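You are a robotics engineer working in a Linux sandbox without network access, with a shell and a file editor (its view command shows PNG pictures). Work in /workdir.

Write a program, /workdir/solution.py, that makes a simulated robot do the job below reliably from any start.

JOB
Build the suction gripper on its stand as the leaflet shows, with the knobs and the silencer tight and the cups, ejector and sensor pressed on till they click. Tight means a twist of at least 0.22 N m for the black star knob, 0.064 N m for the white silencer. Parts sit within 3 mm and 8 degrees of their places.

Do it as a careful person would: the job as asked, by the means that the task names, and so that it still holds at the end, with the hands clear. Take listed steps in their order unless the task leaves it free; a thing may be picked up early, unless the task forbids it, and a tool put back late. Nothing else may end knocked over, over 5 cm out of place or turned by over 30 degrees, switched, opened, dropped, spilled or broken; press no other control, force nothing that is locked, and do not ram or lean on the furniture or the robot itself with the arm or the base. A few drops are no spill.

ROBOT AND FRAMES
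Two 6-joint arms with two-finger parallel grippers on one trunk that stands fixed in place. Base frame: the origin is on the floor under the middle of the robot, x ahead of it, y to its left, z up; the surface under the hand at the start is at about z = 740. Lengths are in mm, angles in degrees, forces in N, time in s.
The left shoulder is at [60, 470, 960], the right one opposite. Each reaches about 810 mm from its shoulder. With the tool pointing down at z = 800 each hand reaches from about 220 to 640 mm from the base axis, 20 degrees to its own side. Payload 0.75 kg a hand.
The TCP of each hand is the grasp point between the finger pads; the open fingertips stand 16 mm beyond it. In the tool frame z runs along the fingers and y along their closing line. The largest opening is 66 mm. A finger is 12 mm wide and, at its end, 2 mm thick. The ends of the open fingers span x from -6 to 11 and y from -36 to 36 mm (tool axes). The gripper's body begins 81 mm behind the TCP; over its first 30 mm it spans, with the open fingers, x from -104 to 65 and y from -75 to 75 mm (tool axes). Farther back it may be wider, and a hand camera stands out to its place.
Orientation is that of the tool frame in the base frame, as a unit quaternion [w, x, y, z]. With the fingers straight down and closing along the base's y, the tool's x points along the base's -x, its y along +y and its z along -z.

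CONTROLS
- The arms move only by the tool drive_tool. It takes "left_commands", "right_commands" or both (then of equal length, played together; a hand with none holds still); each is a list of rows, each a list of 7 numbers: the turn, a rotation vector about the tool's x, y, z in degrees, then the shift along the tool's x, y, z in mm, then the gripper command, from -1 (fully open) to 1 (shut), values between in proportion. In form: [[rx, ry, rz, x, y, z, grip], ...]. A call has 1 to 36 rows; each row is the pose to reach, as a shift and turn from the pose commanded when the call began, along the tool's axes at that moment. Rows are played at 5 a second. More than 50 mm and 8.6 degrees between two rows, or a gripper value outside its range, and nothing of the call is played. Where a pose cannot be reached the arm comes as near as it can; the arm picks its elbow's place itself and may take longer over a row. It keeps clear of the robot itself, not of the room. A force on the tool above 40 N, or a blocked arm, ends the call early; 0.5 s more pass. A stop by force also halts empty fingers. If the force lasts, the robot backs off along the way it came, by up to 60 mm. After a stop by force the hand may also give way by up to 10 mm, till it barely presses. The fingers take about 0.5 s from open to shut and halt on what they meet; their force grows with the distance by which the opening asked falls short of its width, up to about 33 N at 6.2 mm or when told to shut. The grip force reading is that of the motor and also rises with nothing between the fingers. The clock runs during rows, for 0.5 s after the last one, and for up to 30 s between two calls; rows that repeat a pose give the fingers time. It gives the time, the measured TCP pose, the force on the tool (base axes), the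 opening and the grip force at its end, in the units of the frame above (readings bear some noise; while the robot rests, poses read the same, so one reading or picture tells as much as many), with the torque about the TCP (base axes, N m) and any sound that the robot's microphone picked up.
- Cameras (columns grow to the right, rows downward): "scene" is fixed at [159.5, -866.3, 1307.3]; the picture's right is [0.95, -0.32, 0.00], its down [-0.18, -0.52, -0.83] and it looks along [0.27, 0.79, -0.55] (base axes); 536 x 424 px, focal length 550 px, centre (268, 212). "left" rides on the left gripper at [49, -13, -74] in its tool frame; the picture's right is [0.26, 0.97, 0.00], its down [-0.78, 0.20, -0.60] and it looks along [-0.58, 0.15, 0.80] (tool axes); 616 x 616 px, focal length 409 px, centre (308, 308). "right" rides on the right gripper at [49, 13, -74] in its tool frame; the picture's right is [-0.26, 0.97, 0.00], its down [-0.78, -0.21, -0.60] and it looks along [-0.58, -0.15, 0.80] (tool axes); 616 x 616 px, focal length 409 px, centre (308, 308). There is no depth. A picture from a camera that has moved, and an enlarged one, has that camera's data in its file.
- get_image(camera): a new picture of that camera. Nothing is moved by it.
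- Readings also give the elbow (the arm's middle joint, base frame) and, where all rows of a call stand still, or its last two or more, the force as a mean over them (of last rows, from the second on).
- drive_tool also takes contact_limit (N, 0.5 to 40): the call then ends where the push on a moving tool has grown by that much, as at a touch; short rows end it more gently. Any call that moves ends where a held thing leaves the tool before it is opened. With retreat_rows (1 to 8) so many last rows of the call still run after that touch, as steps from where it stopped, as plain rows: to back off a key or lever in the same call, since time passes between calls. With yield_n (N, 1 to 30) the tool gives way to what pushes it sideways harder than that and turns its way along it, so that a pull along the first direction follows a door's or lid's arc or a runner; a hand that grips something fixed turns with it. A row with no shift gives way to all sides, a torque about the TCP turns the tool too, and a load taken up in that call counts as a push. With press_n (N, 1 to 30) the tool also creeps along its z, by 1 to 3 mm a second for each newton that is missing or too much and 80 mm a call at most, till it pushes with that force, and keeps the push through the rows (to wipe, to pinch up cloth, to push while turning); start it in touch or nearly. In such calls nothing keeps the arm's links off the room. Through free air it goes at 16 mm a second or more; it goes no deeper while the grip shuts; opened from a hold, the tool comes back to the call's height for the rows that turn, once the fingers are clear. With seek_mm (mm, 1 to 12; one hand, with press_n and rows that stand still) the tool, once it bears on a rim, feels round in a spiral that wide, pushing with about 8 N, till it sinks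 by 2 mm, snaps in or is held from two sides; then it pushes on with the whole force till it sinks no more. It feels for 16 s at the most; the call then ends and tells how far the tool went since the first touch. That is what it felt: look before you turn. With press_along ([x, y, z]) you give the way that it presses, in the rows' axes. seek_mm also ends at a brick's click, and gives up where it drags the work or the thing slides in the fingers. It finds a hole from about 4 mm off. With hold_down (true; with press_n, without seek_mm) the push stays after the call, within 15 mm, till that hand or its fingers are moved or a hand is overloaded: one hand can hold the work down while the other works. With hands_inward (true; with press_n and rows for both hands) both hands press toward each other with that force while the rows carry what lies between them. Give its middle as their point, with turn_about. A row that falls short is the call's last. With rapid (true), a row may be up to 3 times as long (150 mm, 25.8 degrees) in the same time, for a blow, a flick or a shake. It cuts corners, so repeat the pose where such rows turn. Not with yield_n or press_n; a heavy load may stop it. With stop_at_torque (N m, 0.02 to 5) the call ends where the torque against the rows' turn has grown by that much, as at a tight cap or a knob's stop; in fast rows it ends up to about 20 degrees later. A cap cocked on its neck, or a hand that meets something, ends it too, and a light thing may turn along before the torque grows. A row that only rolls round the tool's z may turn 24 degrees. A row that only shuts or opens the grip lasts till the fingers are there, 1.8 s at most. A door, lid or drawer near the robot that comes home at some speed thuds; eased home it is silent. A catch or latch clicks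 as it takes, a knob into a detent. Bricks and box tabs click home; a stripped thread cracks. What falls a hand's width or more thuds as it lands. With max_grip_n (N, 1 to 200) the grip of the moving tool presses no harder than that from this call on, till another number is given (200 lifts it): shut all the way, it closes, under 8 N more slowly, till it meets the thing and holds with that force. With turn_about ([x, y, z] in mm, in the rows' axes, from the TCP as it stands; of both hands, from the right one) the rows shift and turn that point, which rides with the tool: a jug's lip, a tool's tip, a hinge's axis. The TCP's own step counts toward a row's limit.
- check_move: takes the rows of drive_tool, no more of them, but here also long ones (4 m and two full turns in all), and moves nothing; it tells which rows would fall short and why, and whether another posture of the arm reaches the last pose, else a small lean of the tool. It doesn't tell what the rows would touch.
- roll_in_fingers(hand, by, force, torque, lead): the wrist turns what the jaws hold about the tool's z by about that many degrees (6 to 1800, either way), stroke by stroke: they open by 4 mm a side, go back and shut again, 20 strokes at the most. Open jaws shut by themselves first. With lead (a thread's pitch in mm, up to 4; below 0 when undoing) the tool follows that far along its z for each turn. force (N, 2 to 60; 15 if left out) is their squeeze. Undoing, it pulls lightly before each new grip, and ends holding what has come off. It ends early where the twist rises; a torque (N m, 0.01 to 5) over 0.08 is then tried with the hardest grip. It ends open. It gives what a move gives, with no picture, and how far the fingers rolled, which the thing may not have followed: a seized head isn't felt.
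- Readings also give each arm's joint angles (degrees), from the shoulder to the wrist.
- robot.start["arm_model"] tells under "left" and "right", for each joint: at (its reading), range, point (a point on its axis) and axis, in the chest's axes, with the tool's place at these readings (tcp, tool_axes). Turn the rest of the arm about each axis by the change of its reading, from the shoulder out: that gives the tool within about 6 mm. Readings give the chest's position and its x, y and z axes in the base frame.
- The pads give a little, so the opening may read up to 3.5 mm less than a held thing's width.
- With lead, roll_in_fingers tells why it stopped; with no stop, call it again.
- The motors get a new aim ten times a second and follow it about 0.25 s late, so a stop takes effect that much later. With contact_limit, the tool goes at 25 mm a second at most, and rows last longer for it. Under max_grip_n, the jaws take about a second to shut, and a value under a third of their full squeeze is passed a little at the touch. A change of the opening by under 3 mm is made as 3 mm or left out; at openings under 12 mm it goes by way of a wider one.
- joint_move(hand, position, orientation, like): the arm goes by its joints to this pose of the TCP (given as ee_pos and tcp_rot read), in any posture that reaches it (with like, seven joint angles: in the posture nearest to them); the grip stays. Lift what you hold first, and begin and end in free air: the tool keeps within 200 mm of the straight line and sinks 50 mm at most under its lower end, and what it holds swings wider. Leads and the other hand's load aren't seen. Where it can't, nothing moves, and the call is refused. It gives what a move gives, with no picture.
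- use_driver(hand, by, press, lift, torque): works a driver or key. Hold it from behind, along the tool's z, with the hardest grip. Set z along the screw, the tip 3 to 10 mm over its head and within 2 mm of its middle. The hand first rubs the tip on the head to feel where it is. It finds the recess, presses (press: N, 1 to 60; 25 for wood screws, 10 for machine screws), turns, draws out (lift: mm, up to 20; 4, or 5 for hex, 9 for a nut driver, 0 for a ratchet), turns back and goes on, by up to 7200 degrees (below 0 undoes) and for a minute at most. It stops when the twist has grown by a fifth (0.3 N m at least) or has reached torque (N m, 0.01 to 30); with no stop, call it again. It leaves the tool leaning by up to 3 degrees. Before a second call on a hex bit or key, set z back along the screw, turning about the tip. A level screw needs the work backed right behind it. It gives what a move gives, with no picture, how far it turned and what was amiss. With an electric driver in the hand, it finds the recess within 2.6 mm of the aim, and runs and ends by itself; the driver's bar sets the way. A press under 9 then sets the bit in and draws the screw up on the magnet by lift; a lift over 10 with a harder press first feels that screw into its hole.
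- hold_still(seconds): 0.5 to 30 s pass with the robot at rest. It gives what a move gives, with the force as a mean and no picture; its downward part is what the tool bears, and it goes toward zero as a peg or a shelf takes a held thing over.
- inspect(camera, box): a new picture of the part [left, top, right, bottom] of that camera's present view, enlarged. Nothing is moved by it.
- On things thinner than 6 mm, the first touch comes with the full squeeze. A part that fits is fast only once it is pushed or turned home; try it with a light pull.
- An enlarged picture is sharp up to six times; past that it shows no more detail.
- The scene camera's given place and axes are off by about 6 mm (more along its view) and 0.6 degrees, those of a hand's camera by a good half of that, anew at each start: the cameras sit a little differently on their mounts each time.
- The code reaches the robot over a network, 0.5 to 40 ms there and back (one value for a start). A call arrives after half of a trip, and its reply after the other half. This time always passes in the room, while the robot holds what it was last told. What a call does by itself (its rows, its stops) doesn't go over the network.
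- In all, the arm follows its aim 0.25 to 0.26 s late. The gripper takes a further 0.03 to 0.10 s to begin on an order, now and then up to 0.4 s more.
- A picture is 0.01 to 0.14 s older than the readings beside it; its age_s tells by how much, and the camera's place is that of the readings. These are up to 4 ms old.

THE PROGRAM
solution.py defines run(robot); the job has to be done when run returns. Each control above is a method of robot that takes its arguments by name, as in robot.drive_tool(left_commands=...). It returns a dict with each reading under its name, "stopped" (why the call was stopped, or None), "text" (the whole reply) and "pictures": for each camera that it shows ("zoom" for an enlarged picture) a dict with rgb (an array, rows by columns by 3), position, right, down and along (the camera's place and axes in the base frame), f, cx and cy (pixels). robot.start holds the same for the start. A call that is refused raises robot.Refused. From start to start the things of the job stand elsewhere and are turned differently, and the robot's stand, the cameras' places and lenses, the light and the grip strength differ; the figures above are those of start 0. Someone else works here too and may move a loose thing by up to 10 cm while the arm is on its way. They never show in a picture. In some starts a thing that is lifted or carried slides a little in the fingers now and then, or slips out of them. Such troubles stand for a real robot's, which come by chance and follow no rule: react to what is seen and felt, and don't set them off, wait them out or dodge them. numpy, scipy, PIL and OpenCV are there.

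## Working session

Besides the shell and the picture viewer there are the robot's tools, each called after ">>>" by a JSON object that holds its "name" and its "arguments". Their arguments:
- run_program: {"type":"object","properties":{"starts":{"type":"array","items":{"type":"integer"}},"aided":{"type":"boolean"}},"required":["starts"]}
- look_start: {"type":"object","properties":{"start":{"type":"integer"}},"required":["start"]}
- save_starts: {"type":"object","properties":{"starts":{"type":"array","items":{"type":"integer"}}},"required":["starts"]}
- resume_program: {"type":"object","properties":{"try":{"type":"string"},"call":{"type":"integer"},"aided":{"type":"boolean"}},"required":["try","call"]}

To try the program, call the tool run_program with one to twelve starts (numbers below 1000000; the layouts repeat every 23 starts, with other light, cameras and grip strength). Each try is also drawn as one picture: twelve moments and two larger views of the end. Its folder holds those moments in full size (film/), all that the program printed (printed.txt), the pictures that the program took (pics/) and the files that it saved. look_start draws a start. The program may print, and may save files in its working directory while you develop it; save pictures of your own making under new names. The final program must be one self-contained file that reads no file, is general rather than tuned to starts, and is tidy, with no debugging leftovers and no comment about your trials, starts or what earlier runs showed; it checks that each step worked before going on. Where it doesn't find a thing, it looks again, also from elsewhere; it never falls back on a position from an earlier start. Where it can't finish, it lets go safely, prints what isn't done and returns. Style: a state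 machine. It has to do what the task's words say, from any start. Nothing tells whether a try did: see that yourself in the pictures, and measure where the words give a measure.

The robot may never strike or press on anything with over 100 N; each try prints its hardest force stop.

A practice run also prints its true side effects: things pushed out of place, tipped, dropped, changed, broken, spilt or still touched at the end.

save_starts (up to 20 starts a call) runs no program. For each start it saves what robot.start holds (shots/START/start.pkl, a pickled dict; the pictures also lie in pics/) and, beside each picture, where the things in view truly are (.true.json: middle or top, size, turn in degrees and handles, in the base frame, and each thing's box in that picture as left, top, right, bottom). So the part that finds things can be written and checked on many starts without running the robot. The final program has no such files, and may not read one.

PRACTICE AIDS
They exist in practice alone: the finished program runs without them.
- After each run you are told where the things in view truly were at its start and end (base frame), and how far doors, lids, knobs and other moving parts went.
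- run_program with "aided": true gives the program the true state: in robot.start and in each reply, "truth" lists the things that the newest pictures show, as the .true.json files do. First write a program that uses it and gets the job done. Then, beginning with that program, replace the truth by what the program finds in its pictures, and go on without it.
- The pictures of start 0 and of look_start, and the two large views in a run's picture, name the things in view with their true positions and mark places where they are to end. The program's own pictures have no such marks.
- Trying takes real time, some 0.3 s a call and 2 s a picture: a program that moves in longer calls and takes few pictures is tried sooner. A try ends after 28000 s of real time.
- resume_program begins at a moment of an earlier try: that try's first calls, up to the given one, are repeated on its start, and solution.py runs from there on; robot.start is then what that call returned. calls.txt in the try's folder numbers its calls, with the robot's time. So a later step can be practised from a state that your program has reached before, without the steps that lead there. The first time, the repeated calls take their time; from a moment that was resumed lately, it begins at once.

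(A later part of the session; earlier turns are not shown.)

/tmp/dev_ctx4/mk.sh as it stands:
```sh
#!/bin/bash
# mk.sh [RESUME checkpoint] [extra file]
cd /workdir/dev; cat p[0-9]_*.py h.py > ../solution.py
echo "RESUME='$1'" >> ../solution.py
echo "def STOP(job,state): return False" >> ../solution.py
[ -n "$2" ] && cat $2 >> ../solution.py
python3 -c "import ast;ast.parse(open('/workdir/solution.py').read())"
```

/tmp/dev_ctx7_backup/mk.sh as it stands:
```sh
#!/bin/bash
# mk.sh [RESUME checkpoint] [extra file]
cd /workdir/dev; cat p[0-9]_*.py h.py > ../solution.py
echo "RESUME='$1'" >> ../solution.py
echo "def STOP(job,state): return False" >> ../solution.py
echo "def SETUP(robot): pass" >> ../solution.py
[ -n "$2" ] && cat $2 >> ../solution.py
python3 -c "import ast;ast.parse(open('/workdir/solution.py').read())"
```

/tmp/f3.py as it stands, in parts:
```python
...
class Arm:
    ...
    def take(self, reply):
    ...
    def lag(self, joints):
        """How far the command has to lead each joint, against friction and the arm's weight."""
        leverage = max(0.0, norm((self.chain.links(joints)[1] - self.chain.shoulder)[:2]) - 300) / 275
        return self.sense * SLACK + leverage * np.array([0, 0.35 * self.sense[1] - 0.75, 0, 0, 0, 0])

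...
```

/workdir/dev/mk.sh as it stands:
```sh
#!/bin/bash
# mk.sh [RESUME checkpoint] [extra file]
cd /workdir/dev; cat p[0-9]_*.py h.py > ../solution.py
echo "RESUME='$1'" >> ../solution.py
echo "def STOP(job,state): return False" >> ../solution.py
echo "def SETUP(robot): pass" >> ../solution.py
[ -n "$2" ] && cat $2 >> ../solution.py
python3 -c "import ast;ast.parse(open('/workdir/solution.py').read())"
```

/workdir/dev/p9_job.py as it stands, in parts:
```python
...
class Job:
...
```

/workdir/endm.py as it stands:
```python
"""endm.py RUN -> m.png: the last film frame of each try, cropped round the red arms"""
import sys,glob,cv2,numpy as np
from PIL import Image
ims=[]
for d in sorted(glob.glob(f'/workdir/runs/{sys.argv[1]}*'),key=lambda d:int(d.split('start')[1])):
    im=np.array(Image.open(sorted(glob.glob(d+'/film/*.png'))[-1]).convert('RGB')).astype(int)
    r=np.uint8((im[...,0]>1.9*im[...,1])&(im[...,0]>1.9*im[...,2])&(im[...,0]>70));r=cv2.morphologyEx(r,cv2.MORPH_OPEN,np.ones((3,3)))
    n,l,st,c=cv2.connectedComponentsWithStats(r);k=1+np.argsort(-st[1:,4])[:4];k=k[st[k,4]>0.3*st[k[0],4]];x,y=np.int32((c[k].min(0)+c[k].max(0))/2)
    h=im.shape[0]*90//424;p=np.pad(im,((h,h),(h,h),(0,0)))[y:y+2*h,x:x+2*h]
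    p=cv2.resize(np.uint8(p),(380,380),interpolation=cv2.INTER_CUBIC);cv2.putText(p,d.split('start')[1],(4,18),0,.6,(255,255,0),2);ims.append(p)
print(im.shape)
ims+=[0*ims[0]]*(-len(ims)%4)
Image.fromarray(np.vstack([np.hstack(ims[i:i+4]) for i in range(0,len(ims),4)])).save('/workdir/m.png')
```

View /workdir/m.png

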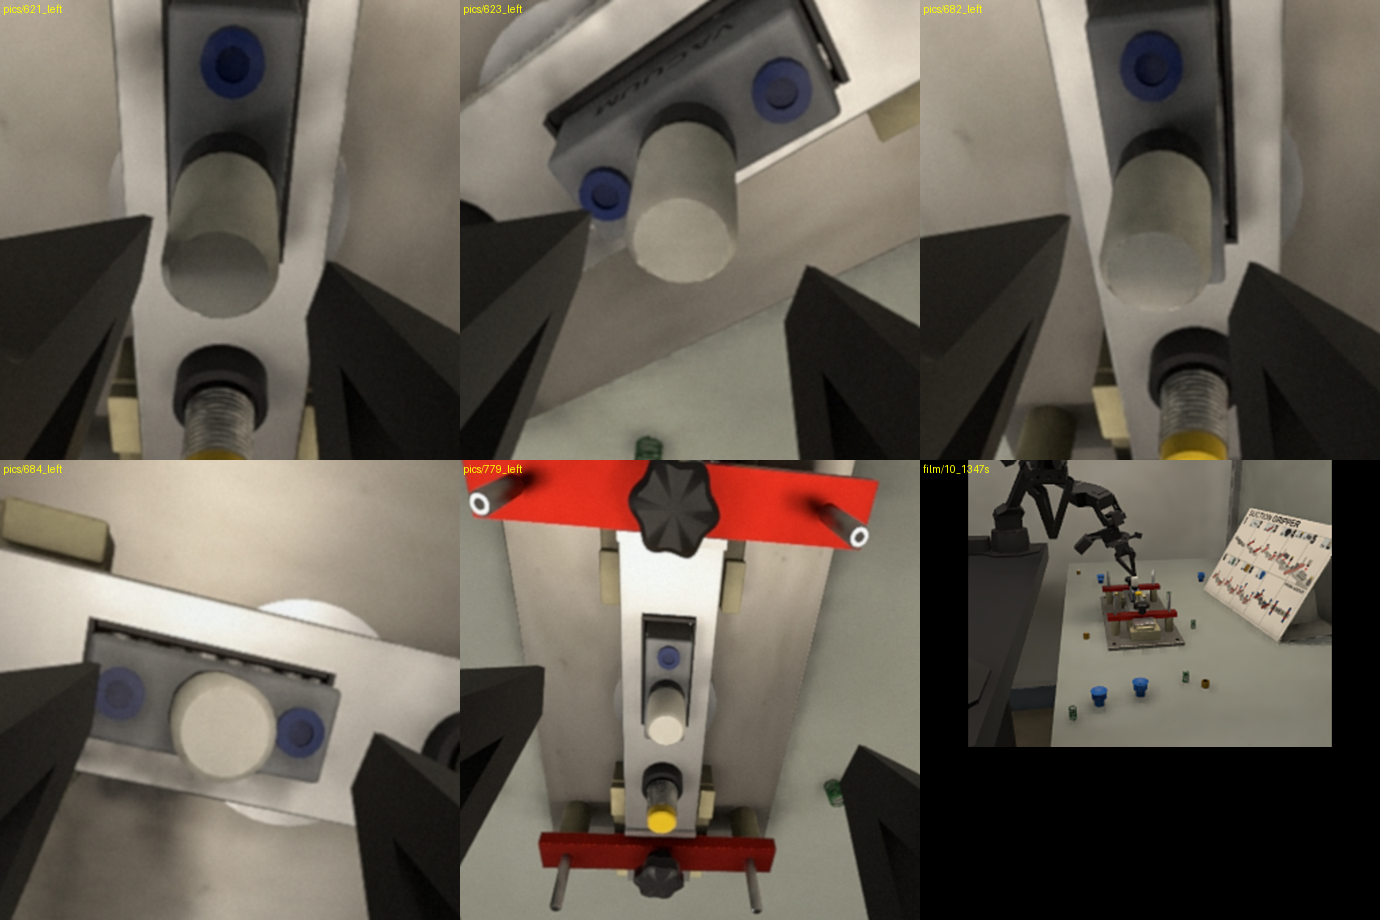

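```bash
cd /workdir/dev && sed -n '/^class Arm/,$p' p4_arm.py
```

```text
class Arm:
    """One arm with its fingers and its camera. Poses are true ones; joint angles are those that the motors read."""

    def __init__(self, robot, side, microphone):
        self.robot, self.side, self.microphone = robot, side, microphone
        self.chain = Chain(robot.start["arm_model"][side], np.round(robot.start["chest position"]))
        self.offsets = np.zeros(6)  # true joint angles minus read ones
        self.bound = np.inf  # how far to the left the hand may go
        self.take(robot.start)
        self.given_mount = inv(self.chain.forward(self.joints)) @ View(robot.start["pictures"][side]).read
        self.mount = self.seen_mount = self.given_mount  # the camera in the tool frame
        self.gains = np.ones(3)
        self.command = self.joints
        self.sense = np.zeros(6)  # the way that each joint moved last
        self.opening = OPEN
        self.load = None  # the part in the fingers, placed in the tool frame

    def take(self, reply):
        self.reply = reply
        self.microphone.listen(reply)
        w, x, y, z = reply[self.side + "_tcp_rot"]
        self.position = reply[self.side + "_ee_pos"]
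        self.joints = self.chain.inverse(pose(self.position, Rotation.from_quat([x, y, z, w]).as_matrix()))
        read = np.array(reply[self.side + "_joint angles"])[JOINTS]
        if not abs(self.joints - read).max() < 1:
            self.joints = read
        self.width = reply[self.side + "_grip_width"]
        return reply

    def forward(self, joints):
        return self.chain.forward(joints + self.offsets)

    @property
    def tool(self):
        return self.forward(self.joints)

    @property
    def load_solids(self):
        return squashed(self.load.kind, self.width, self.load.place[1, :3])

    def stretch(self, tools):
        """Distance from the shoulder to the wrist."""
        return norm(tools[..., :3, 3] + tools[..., :3, :3] @ self.chain.wrist - self.chain.shoulder, axis=-1)

    def in_the_clear(self, joints):
        """Whether the hand keeps clear of the bench that carries the arms, of its own arm's foot and of the wall."""
        tools = self.chain.forward(joints)
        x, y, z = np.moveaxis(tools[..., :3, :3] @ HAND_BALLS[:, :3].T + tools[..., :3, 3:] - self.chain.shoulder[:, None], -2, 0)
        gaps = [np.hypot(np.maximum(out - extent, 0), z - np.clip(z, bottom, top))
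                for out, (extent, bottom, top) in ((x, BENCH), (np.hypot(x, y), FOOT))]
        return np.all(np.minimum.reduce([*gaps, self.bound - self.chain.shoulder[1] - y]) > HAND_BALLS[:, 3], axis=-1)

    def solve(self, tools):
        """Joint angles for tool poses; NaN where the arm would come too near to one of its limits."""
        joints = self.chain.inverse(tools) - self.offsets
        free = np.all((joints > self.chain.limits[:, 0] + MARGINS) & (joints < self.chain.limits[:, 1] - MARGINS), axis=-1)
        free &= (joints[..., 4] > 8) & (joints[..., 2] < 162) & (abs(joints[..., 3]) < 110)
        free &= (abs(joints[..., 5]) < 100) | (joints[..., 4] < 100)
        free &= (self.stretch(tools) < REACH) & self.in_the_clear(joints)
        return np.where(free[..., None], joints, np.nan)

    def lag(self, joints):
        """How far the command has to lead each joint, against friction and the arm's weight."""
        leverage = max(0.0, norm((self.chain.links(joints)[1] - self.chain.shoulder)[:2]) - 300) / 275
        return self.sense * SLACK + leverage * np.array([0, 0.35 * self.sense[1] - 0.75, 0, 0, 0, 0])

    def recover_command(self, share=1.0):
        """Infers the command that the robot holds from where its joints have come to rest."""
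        self.command = self.command + share * (self.joints + self.lag(self.joints) - self.command)

    def play(self, commands, **options):
        """Sends joint commands, one for each row, in as few calls as the rows allow."""
        commands = list(commands)
        while commands:
            origin, rows = inv(self.chain.forward(self.command)), []
            while commands and len(rows) < 36 and (not rows or norm(rows[-1][:3]) < 158):
                last = commands.pop(0)
                rows.append([*map(float, step_vector(origin @ self.chain.forward(last))), 1 - 2 * self.opening / OPEN])
            self.take(self.robot.drive_tool(**{self.side + "_commands": rows}, **options))
            self.command = last
            if self.reply["stopped"]:
                self.command, self.sense = self.joints, np.zeros(6)
                return False
        return True

    def between(self, start, end, speed):
        """Joint commands from start to end that begin and finish gently; speed is in mm a row."""
        tools = self.chain.forward(np.linspace(start, end, 9))
        steps = np.array([step_vector(inv(a) @ b) for a, b in zip(tools, tools[1:])])
        length = 8 * max(norm(steps[:, 3:], axis=1).max() / speed, norm(steps[:, :3], axis=1).max() / 6.5)
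        shares = np.linspace(0, 1, int(1.5 * length) + 2)[1:, None]
        return list(start + (end - start) * shares ** 2 * (3 - 2 * shares))

    def follow(self, waypoints):
        """Moves through joint waypoints and comes to rest; the last of several legs goes slowly."""
        commands, last, command = [], self.joints, self.command
        for joints in waypoints:
            moving, final = abs(joints - last) > 0.3, joints is waypoints[-1]
            self.sense = np.where(moving, np.sign(joints - last), self.sense)
            speed = 22.0 if final and self.forward(joints)[2, 3] < TABLE + 150 else 45.0
            commands += self.between(command, joints + self.lag(joints), speed)
            commands += commands[-1:] * (5 if final else 2)
            last, command = joints, commands[-1]
        arrived = self.play(commands)
        if arrived:
            self.recover_command(moving)
        return arrived

    def settle(self, target, direction, tolerance=0.9):
        """Comes to rest on the target, with every joint arriving the way it will go on along the direction."""
        goal, before = (self.chain.inverse(shift(*-back * direction) @ target) - self.offsets for back in (0, 3))
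        motion = 6 * (goal - before)
        if np.isnan(motion).any():
            return False
        sense = np.where(motion < -0.1, -1.0, 1.0)
        wind = sense * np.maximum(abs(motion), 0.7)
        for attempt in range(6):
            self.sense = -sense
            commands = self.between(self.command, goal - wind + self.lag(goal), 30.0)
            self.sense = sense
            commands += commands[-1:] + [goal - wind * share + self.lag(goal) for share in (0.6, 0.3, 0.1, 0, 0, 0)]
            arrived = self.play(commands)
            miss = self.tool[:3, 3] - target[:3, 3]
            if not arrived and self.stretch(target) < STIFF:
                return False
            self.recover_command(arrived * (0.6 if attempt else 0.9))
            if arrived and norm(np.cross(miss, direction)) < tolerance * (1 + 0.1 * attempt) and abs(miss @ direction) < 3.5:
                return True
        return norm(miss) < 4

    def advance(self, way, speed=6.0, **options):
        """Shifts the tool in a straight line; joints that turn back take up their slack, idle ones are relaxed."""
        shares = np.linspace(0, 1, int(norm(way) / speed) + 2)
        path = self.chain.inverse(np.array([shift(*way * share) @ self.tool for share in shares]))
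        path = path[np.isfinite(path[:, 0])]
        motion, command = path[-1] - path[0], self.command - self.lag(self.joints)
        self.sense = np.where(abs(motion) > 0.012 * norm(way), np.sign(motion), np.clip(self.sense, -0.3, 0.3))
        commands = list(command + self.lag(self.joints) + path[1:] - path[0]) or [self.command]
        return self.play(commands + commands[-1:] * 2, **options)

    def descend(self, target, speed=5.0, nudges=1, up=EZ):
        """Goes down in a straight line to the height of a tool pose; gives how far above it the tool has stayed."""
        for attempt in range(1 + nudges):
            short = self.tool[2, 3] - target[2, 3]
            if short < 0.7 or not self.advance(-up * (min(short, 3.0) if attempt else short), speed):
                break
        return self.tool[2, 3] - target[2, 3]

    def nudge(self, goal):
        """Brings the joints to nearby angles without a wind-up, and more gently those that have overshot."""
        short = np.clip((goal - self.joints) / 0.25, -1, 1)
        self.sense = np.where(short * self.sense < 0, 0.3, 0.6) * short
        if self.play(np.linspace(self.command, goal + self.lag(goal), 3)[[1, 2, 2, 2]]):
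            self.recover_command(0.7 * ((abs(short) == 1) & (short * (goal - self.joints) > 0)))

    def bearing(self, force):
        """How far beyond its place each joint has to be sent, by its softness, for the tool to bear straight down."""
        levers = self.forward(self.joints + np.eye(6))[:, 2, 3] - self.tool[2, 3]
        return -force * levers * np.degrees(1) ** 2 / 1000 / STIFFNESS

    def relax(self, force=0.0):
        """Takes back whatever the command asks beyond carrying the arm's weight and bearing down with a force."""
        self.sense = np.zeros(6)
        self.play(np.linspace(self.command, self.joints + self.lag(self.joints) + self.bearing(force), 4)[1:])

    def push_home(self, forces):
        """Bears straight down harder and harder until it clicks."""
        start, beyond, last = self.command, self.bearing(1.0), 0
        for force in forces:
            ramp = [*np.linspace(last, force, 6)[1:], force, force, force]
            if not self.microphone.unsnapped or not self.play(start + np.outer(ramp, beyond)):
                break
            last = force
        self.relax()

    def trace(self, path, stride, force=0.0, **options):
        """Follows a path of joint angles, with a row for every so many of its points, and bears down with a force."""
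        commands, path = [], path[np.int32(np.linspace(0, len(path) - 1, (len(path) - 2) // stride + 2))]
        beyond = self.bearing(force)
        for last, joints in zip([path[0], *path], path):
            self.sense = np.clip((joints - last) / 0.2, -1, 1)
            commands.append(joints + self.lag(joints) + beyond)
        return self.play(commands[1:] + commands[-1:], rapid=True, **options)

    @property
    def twist(self):
        """The torque on the tool against a clockwise roll, in N m."""
        return -self.tool[:3, 2] @ self.reply[self.side + "_moment"]

    def set_opening(self, opening, **options):
        self.opening = float(np.clip(opening, 0, OPEN))
        self.play([self.command] * 2, **options)

    def picture(self):
        return HandView(self, self.robot.get_image(camera=self.side)["pictures"][self.side])


class HandView(View):
    """A picture of a hand's camera, with the state of the arm that took it."""

    def __init__(self, arm, picture):
        super().__init__(picture, arm.gains)
        self.arm, self.width = arm, arm.width
        self.joints = arm.chain.inverse(pose(arm.position, (self.read @ inv(arm.given_mount))[:3, :3]))
        if not abs(self.joints - arm.joints).max() < 3:
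            self.joints = arm.joints
        self.fingers = finger_tips(self.width + 2) + finger_roots(self.width)

    @property
    def tool(self):
        return self.arm.forward(self.joints)

    @property
    def camera(self):
        return self.tool @ self.arm.mount

    def bodies(self, things=()):
        """The fingers and the given (solids, pose) things of the base frame, in the camera's frame."""
        to_camera = inv(self.camera)
        return [(self.fingers, inv(self.arm.mount))] + [(solids, to_camera @ place) for solids, place in things]

    def hidden(self, bodies, margin):
        """Mask of the pixels that lie on the bodies or within a margin of them."""
        grid = np.stack(np.meshgrid(*(np.arange(1.5, side, 4) for side in self.size)), axis=-1)
        mask = np.uint8(self.cast(bodies, grid.reshape(-1, 2)) >= 0).reshape(grid.shape[:2])
        mask = cv2.resize(mask, tuple(self.size), interpolation=cv2.INTER_NEAREST)
        return cv2.dilate(mask, cv2.getStructuringElement(cv2.MORPH_ELLIPSE, (2 * margin + 1,) * 2)) > 0

    def pixels(self, points):
        return self.project(apply(inv(self.camera), points))

    def on_level(self, pixels, height):
        """Where the rays through the pixels meet a level plane."""
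        camera = self.camera
        rays = self.rays(pixels) @ camera[:3, :3].T
        return camera[:3, 3] + rays * (height - camera[2, 3]) / np.minimum(rays[..., 2:], -1e-3)
```

```bash
cd /workdir/dev && cat > x_res109.py <<'E'
_st=[None,True]
def SETUP(robot): _st[0]=robot.start
_verify=Job.verify
def _v(self):
    if _st[1]:
        _st[1]=False
        for a in self.arms: a.take(_st[0]);a.sense=np.zeros(6);a.command=a.joints+a.lag(a.joints);a.load=None
        self.active=self.arms[0];self.move.arm=self.arms[0];self.microphone.unsnapped=True;self.to_go=300
        return 'straddle'
    return _verify(self)
Job.verify=_v
def STOP(job,state): return 'silencer' in job.world.fitted or state=='retake' or job.failures>1
E
./mk.sh /workdir/runs/063_start109/ck_837_verify.pkl x_res109.py
```

```text
(no output)
```

>>> {"name": "resume_program", "arguments": {"try": "062_start109", "call": 628}}

```text
start 109: the program ran to its end; ended at 1307 s after 50 calls; force stops 2, the hardest at 46 N; side effects: sg ejector is still touched; picture: runs/064_start109/film.png
truly, at the start (base frame, mm): green spring middle [587.0, -103.0, 751.0], turned 141.0 degrees; red cross arm middle [412.0, 228.0, 769.0], turned -99.0 degrees; red cross arm middle [654.0, -219.0, 769.0], turned -15.0 degrees; green spring middle [573.0, 132.0, 751.0], turned 23.0 degrees; green spring middle [501.0, -354.0, 751.0], turned 59.0 degrees; brass collar middle [629.0, 75.0, 746.0], turned -79.0 degrees; brass collar middle [413.0, 169.0, 746.0], turned -31.0 degrees; brass collar middle [312.0, -120.0, 746.0], turned 26.0 degrees; green spring middle [284.0, -437.0, 751.0], turned -102.0 degrees; brass collar middle [535.0, -377.0, 746.0], turned -94.0 degrees; blue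 suction cup middle [371.0, 331.0, 754.0], turned 67.0 degrees; blue suction cup middle [726.0, 295.0, 754.0], turned 139.0 degrees; black star knob middle [577.0, 242.0, 753.0], turned -104.0 degrees; blue suction cup middle [407.0, -385.0, 754.0], turned -39.0 degrees; blue suction cup middle [330.0, -403.0, 754.0], turned 49.0 degrees; grey vacuum ejector middle [567.0, 395.0, 751.0], turned -36.0 degrees
truly, at the end (base frame, mm): green spring middle [587.0, -103.0, 751.0], turned 141.0 degrees; red cross arm middle [449.0, 91.0, 819.0], turned -90.0 degrees; red cross arm middle [449.0, -130.0, 819.0], turned 90.0 degrees; green spring middle [501.0, -354.0, 751.0], turned 59.0 degrees; brass collar middle [293.0, 458.0, 746.0], turned 131.0 degrees; brass collar middle [312.0, -120.0, 746.0], turned 26.0 degrees; green spring middle [284.0, -437.0, 751.0], turned -102.0 degrees; brass collar middle [535.0, -377.0, 746.0], turned -94.0 degrees; blue suction cup middle [371.0, 331.0, 754.0], turned 67.0 degrees; blue suction cup middle [726.0, 295.0, 754.0], turned 139.0 degrees; black star knob middle [449.0, 91.0, 815.0], turned -156.0 degrees; blue suction cup middle [407.0, -385.0, 754.0], turned -39.0 degrees; blue suction cup middle [330.0, -403.0, 754.0], turned 49.0 degrees; grey vacuum ejector middle [448.0, 9.0, 810.0], turned -89.0 degrees; black star knob middle [449.0, -129.0, 815.0], turned 22.0 degrees; white silencer middle [447.0, 11.0, 836.0], turned -73.0 degrees
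silencer, thumb: the part does not click
silencer, thumb: the part does not click
thumb 887 6 cpu 2 MB 128
```

```bash
cd /workdir && cut -c1-200 runs/064_start109/log.txt | sed 's/ drive l left_co=/ /' | head -70
```

```text
verify silencer @837
straddle silencer @837
  838 1215s 6 p[439.8, 3.8, 885.9] F[-8.45, 14.06, -0.9] M[-0.1, 0.01, -0.05] w40.4 g0.1  
  839 pic l
      stand sup 0.51 n 171 err 0.51 sd [0.23, 0.17, 0.05, 0.22, 0.15, 0.5]
      drift [-0.1  0.   0.3  1.4  0.2  0.5]
      base sup 0.98 n 47 err 0.37 sd [0.3, 0.3, 0.33, 0.16, 0.13, 0.37]
      base [-0.   0.   0.4 -0.3  1.   0. ]
  840 1217s 9 p[437.1, 2.8, 871.4] F[2.13, -2.58, 3.57] M[0.09, 0.13, -0.01] w40.4 g0.0  
  841 1220s 10 p[439.4, 4.8, 872.6] F[2.02, -1.77, 3.6] M[0.1, 0.11, -0.06] w40.4 g0.1  
thumb silencer @841
  842 1221s 4 p[438.0, 4.2, 879.9] F[-0.42, 0.54, -5.24] M[-0.08, -0.09, 0.03] w40.4 g0.1  
  843 1224s 2 p[439.0, 1.1, 886.6] F[0.62, -0.98, -3.2] M[0.07, 0.0, 0.09] w0.0 g25.5  
  844 1226s 8 p[439.2, 5.1, 873.1] F[3.01, -3.59, 2.98] M[0.05, 0.08, -0.02] w0.0 g26.2  
  845 1228s 6 p[439.8, 4.5, 865.5] F[1.76, -2.53, 4.36] M[0.08, 0.12, 0.02] w0.0 g25.3  
  846 1229s 3 p[440.2, 4.2, 865.4] F[1.33, -1.62, 5.55] M[0.07, 0.1, 0.0] w0.0 g25.9  
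  847 1231s 8 p[437.5, 4.1, 864.6] F[0.65, 0.16, 12.61] M[0.11, -0.04, 0.05] w0.0 g25.6  
  848 1234s 8 p[435.7, 4.6, 863.9] F[-3.32, 7.31, 19.59] M[-0.03, -0.13, -0.06] w0.0 g26.2  
  849 1236s 8 p[433.2, 5.0, 863.7] F[-2.96, 7.51, 25.57] M[-0.03, -0.13, -0.02] w0.0 g25.8  
  850 1238s 8 p[432.5, 5.2, 863.1] F[4.26, -1.01, 34.81] M[0.05, -0.2, 0.01] w0.0 g26.0  
  851 1239s 8 p[430.1, 3.9, 864.9] F[1.1, -1.4, 2.1] M[0.04, 0.07, -0.04] w0.0 g0.0 stopped in row 6 (left hand): the force on the tool passed its limit at 45 N (the readings are from 
  852 1240s 3 p[430.8, 3.3, 866.9] F[5.9, -9.6, -0.9] M[0.08, 0.0, 0.02] w0.0 g0.0  
  853 1242s 4 p[429.6, 4.5, 875.2] F[-0.25, 0.08, -5.08] M[-0.04, -0.07, 0.05] w0.0 g0.1  
  854 1243s 2 p[429.9, 3.7, 878.5] F[1.59, -2.99, -3.79] M[-0.08, -0.05, 0.01] w40.0 g0.2  
  855 1245s 9 p[440.1, 6.6, 846.6] F[2.33, -2.24, 3.02] M[0.06, 0.12, -0.02] w40.0 g0.0  
  856 1248s 9 p[438.7, 4.8, 842.9] F[1.93, -2.35, 2.63] M[0.11, 0.05, -0.04] w40.0 g0.1  
  857 1249s 6 p[438.7, 4.9, 833.7] F[1.73, -2.16, 3.18] M[0.12, 0.1, -0.01] w40.0 g0.1  
  858 1250s 3 p[438.4, 5.4, 830.8] F[-0.34, 1.22, 3.26] M[0.09, 0.07, -0.03] w40.0 g0.0  
  859 1252s 8 p[438.5, 5.6, 830.3] F[-0.5, 3.54, 10.75] M[0.23, -0.16, -0.08] w40.0 g0.2  
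  860 1254s 8 p[436.9, 6.0, 829.3] F[0.01, 3.81, 15.8] M[0.22, -0.2, -0.15] w40.0 g0.0  
  861 1257s 8 p[437.6, 6.8, 829.7] F[-0.29, 6.6, 21.37] M[0.31, -0.32, -0.19] w39.8 g0.1  
  862 1259s 8 p[437.1, 6.7, 829.6] F[5.87, -1.11, 30.88] M[0.71, -0.28, -0.13] w39.8 g0.0  
  863 1261s 8 p[436.4, 7.1, 829.8] F[5.74, 0.56, 36.1] M[0.68, -0.49, -0.22] w39.6 g0.0  
  864 1262s 3 p[437.7, 7.7, 831.1] F[2.8, -4.1, -0.4] M[-0.01, -0.03, -0.06] w40.0 g0.3  
      PRINT silencer, thumb: the part does not click
recover silencer @864
thumb silencer @864
  865 1264s 10 p[435.7, 6.8, 878.0] F[-0.86, 0.27, -4.94] M[-0.07, -0.09, 0.06] w40.0 g0.1  
  866 1268s 2 p[436.7, 6.3, 883.0] F[1.63, -2.23, -3.01] M[0.03, 0.05, 0.0] w0.0 g18.6  
  867 1270s 9 p[439.2, 5.4, 874.4] F[0.23, 0.48, 2.47] M[0.08, 0.13, -0.02] w0.0 g19.0  
  868 1272s 6 p[439.8, 4.7, 865.5] F[1.8, -2.69, 4.78] M[0.09, 0.1, -0.04] w0.0 g19.3  
  869 1273s 3 p[440.2, 4.4, 865.3] F[3.19, -5.2, 7.4] M[0.11, 0.13, 0.0] w0.0 g18.7  
  870 1275s 8 p[438.0, 3.8, 864.5] F[0.83, -0.3, 13.46] M[0.11, -0.07, 0.06] w0.0 g18.8  
  871 1277s 8 p[435.8, 4.6, 863.9] F[3.21, -2.67, 20.51] M[0.2, -0.04, 0.01] w0.0 g18.8  
  872 1279s 8 p[434.3, 5.0, 863.5] F[-1.08, 5.52, 26.21] M[0.04, -0.15, -0.09] w0.0 g19.1  
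  873 1281s 8 p[433.0, 5.5, 863.2] F[0.27, 4.98, 35.76] M[0.03, -0.18, -0.02] w0.0 g19.1  
  874 1283s 8 p[431.5, 5.1, 864.5] F[2.6, -2.9, 1.4] M[0.03, 0.08, -0.04] w0.0 g0.0 stopped in row 6 (left hand): the force on the tool passed its limit at 46 N (the readings are from 
  875 1284s 3 p[431.4, 4.1, 867.1] F[7.2, -10.4, 0.2] M[0.05, -0.01, 0.09] w0.0 g0.1  
  876 1285s 4 p[430.4, 5.4, 874.6] F[-0.49, 0.43, -5.25] M[-0.06, -0.04, 0.05] w0.0 g0.1  
  877 1286s 2 p[431.1, 4.1, 879.9] F[5.9, -8.76, -2.66] M[-0.06, -0.12, 0.05] w40.0 g0.0  
  878 1289s 9 p[437.7, 4.8, 846.6] F[1.81, -1.9, 3.29] M[0.07, 0.09, -0.02] w40.0 g0.0  
  879 1291s 10 p[440.4, 5.7, 844.3] F[1.93, -2.16, 3.17] M[0.08, 0.13, -0.01] w40.0 g0.1  
  880 1294s 10 p[439.7, 5.1, 844.7] F[2.23, -1.99, 2.98] M[0.05, 0.09, -0.03] w40.0 g0.0  
  881 1296s 7 p[439.4, 5.2, 830.8] F[2.23, -3.02, 2.95] M[0.11, 0.13, -0.03] w40.0 g0.0  
  882 1298s 8 p[439.7, 5.4, 830.2] F[0.82, 1.44, 10.89] M[0.01, -0.22, -0.2] w40.0 g0.4  
  883 1300s 8 p[438.2, 6.0, 829.5] F[-0.46, 4.82, 15.35] M[0.15, -0.26, -0.19] w39.9 g0.1  
  884 1302s 8 p[439.0, 6.7, 829.9] F[9.75, -9.91, 22.67] M[0.6, -0.17, 0.0] w39.9 g0.0  
  885 1304s 8 p[439.0, 7.2, 830.0] F[3.3, 3.48, 29.16] M[0.47, -0.4, -0.21] w39.4 g0.2  
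  886 1306s 8 p[437.9, 7.2, 829.9] F[4.01, 4.04, 33.41] M[0.52, -0.45, -0.33] w39.1 g0.0  
  887 1307s 3 p[440.2, 7.6, 831.5] F[4.8, -6.7, 0.9] M[0.16, 0.11, -0.01] w40.0 g0.0  
      PRINT silencer, thumb: the part does not click
recover silencer @887
      PRINT thumb 887 6 cpu 2 MB 128
```

```bash
cd /workdir && cp dev/final_v3.py solution.py && wc -l solution.py && python3 endm.py 062 && ls runs | tail -20
```

```text
2139 solution.py
(400, 640, 3)
057_start98
057_start99
058_start97
059_start99
060_start95
061_start95
062_start102
062_start103
062_start104
062_start105
062_start106
062_start107
062_start108
062_start109
062_start110
062_start111
062_start112
062_start113
063_start109
064_start109
```

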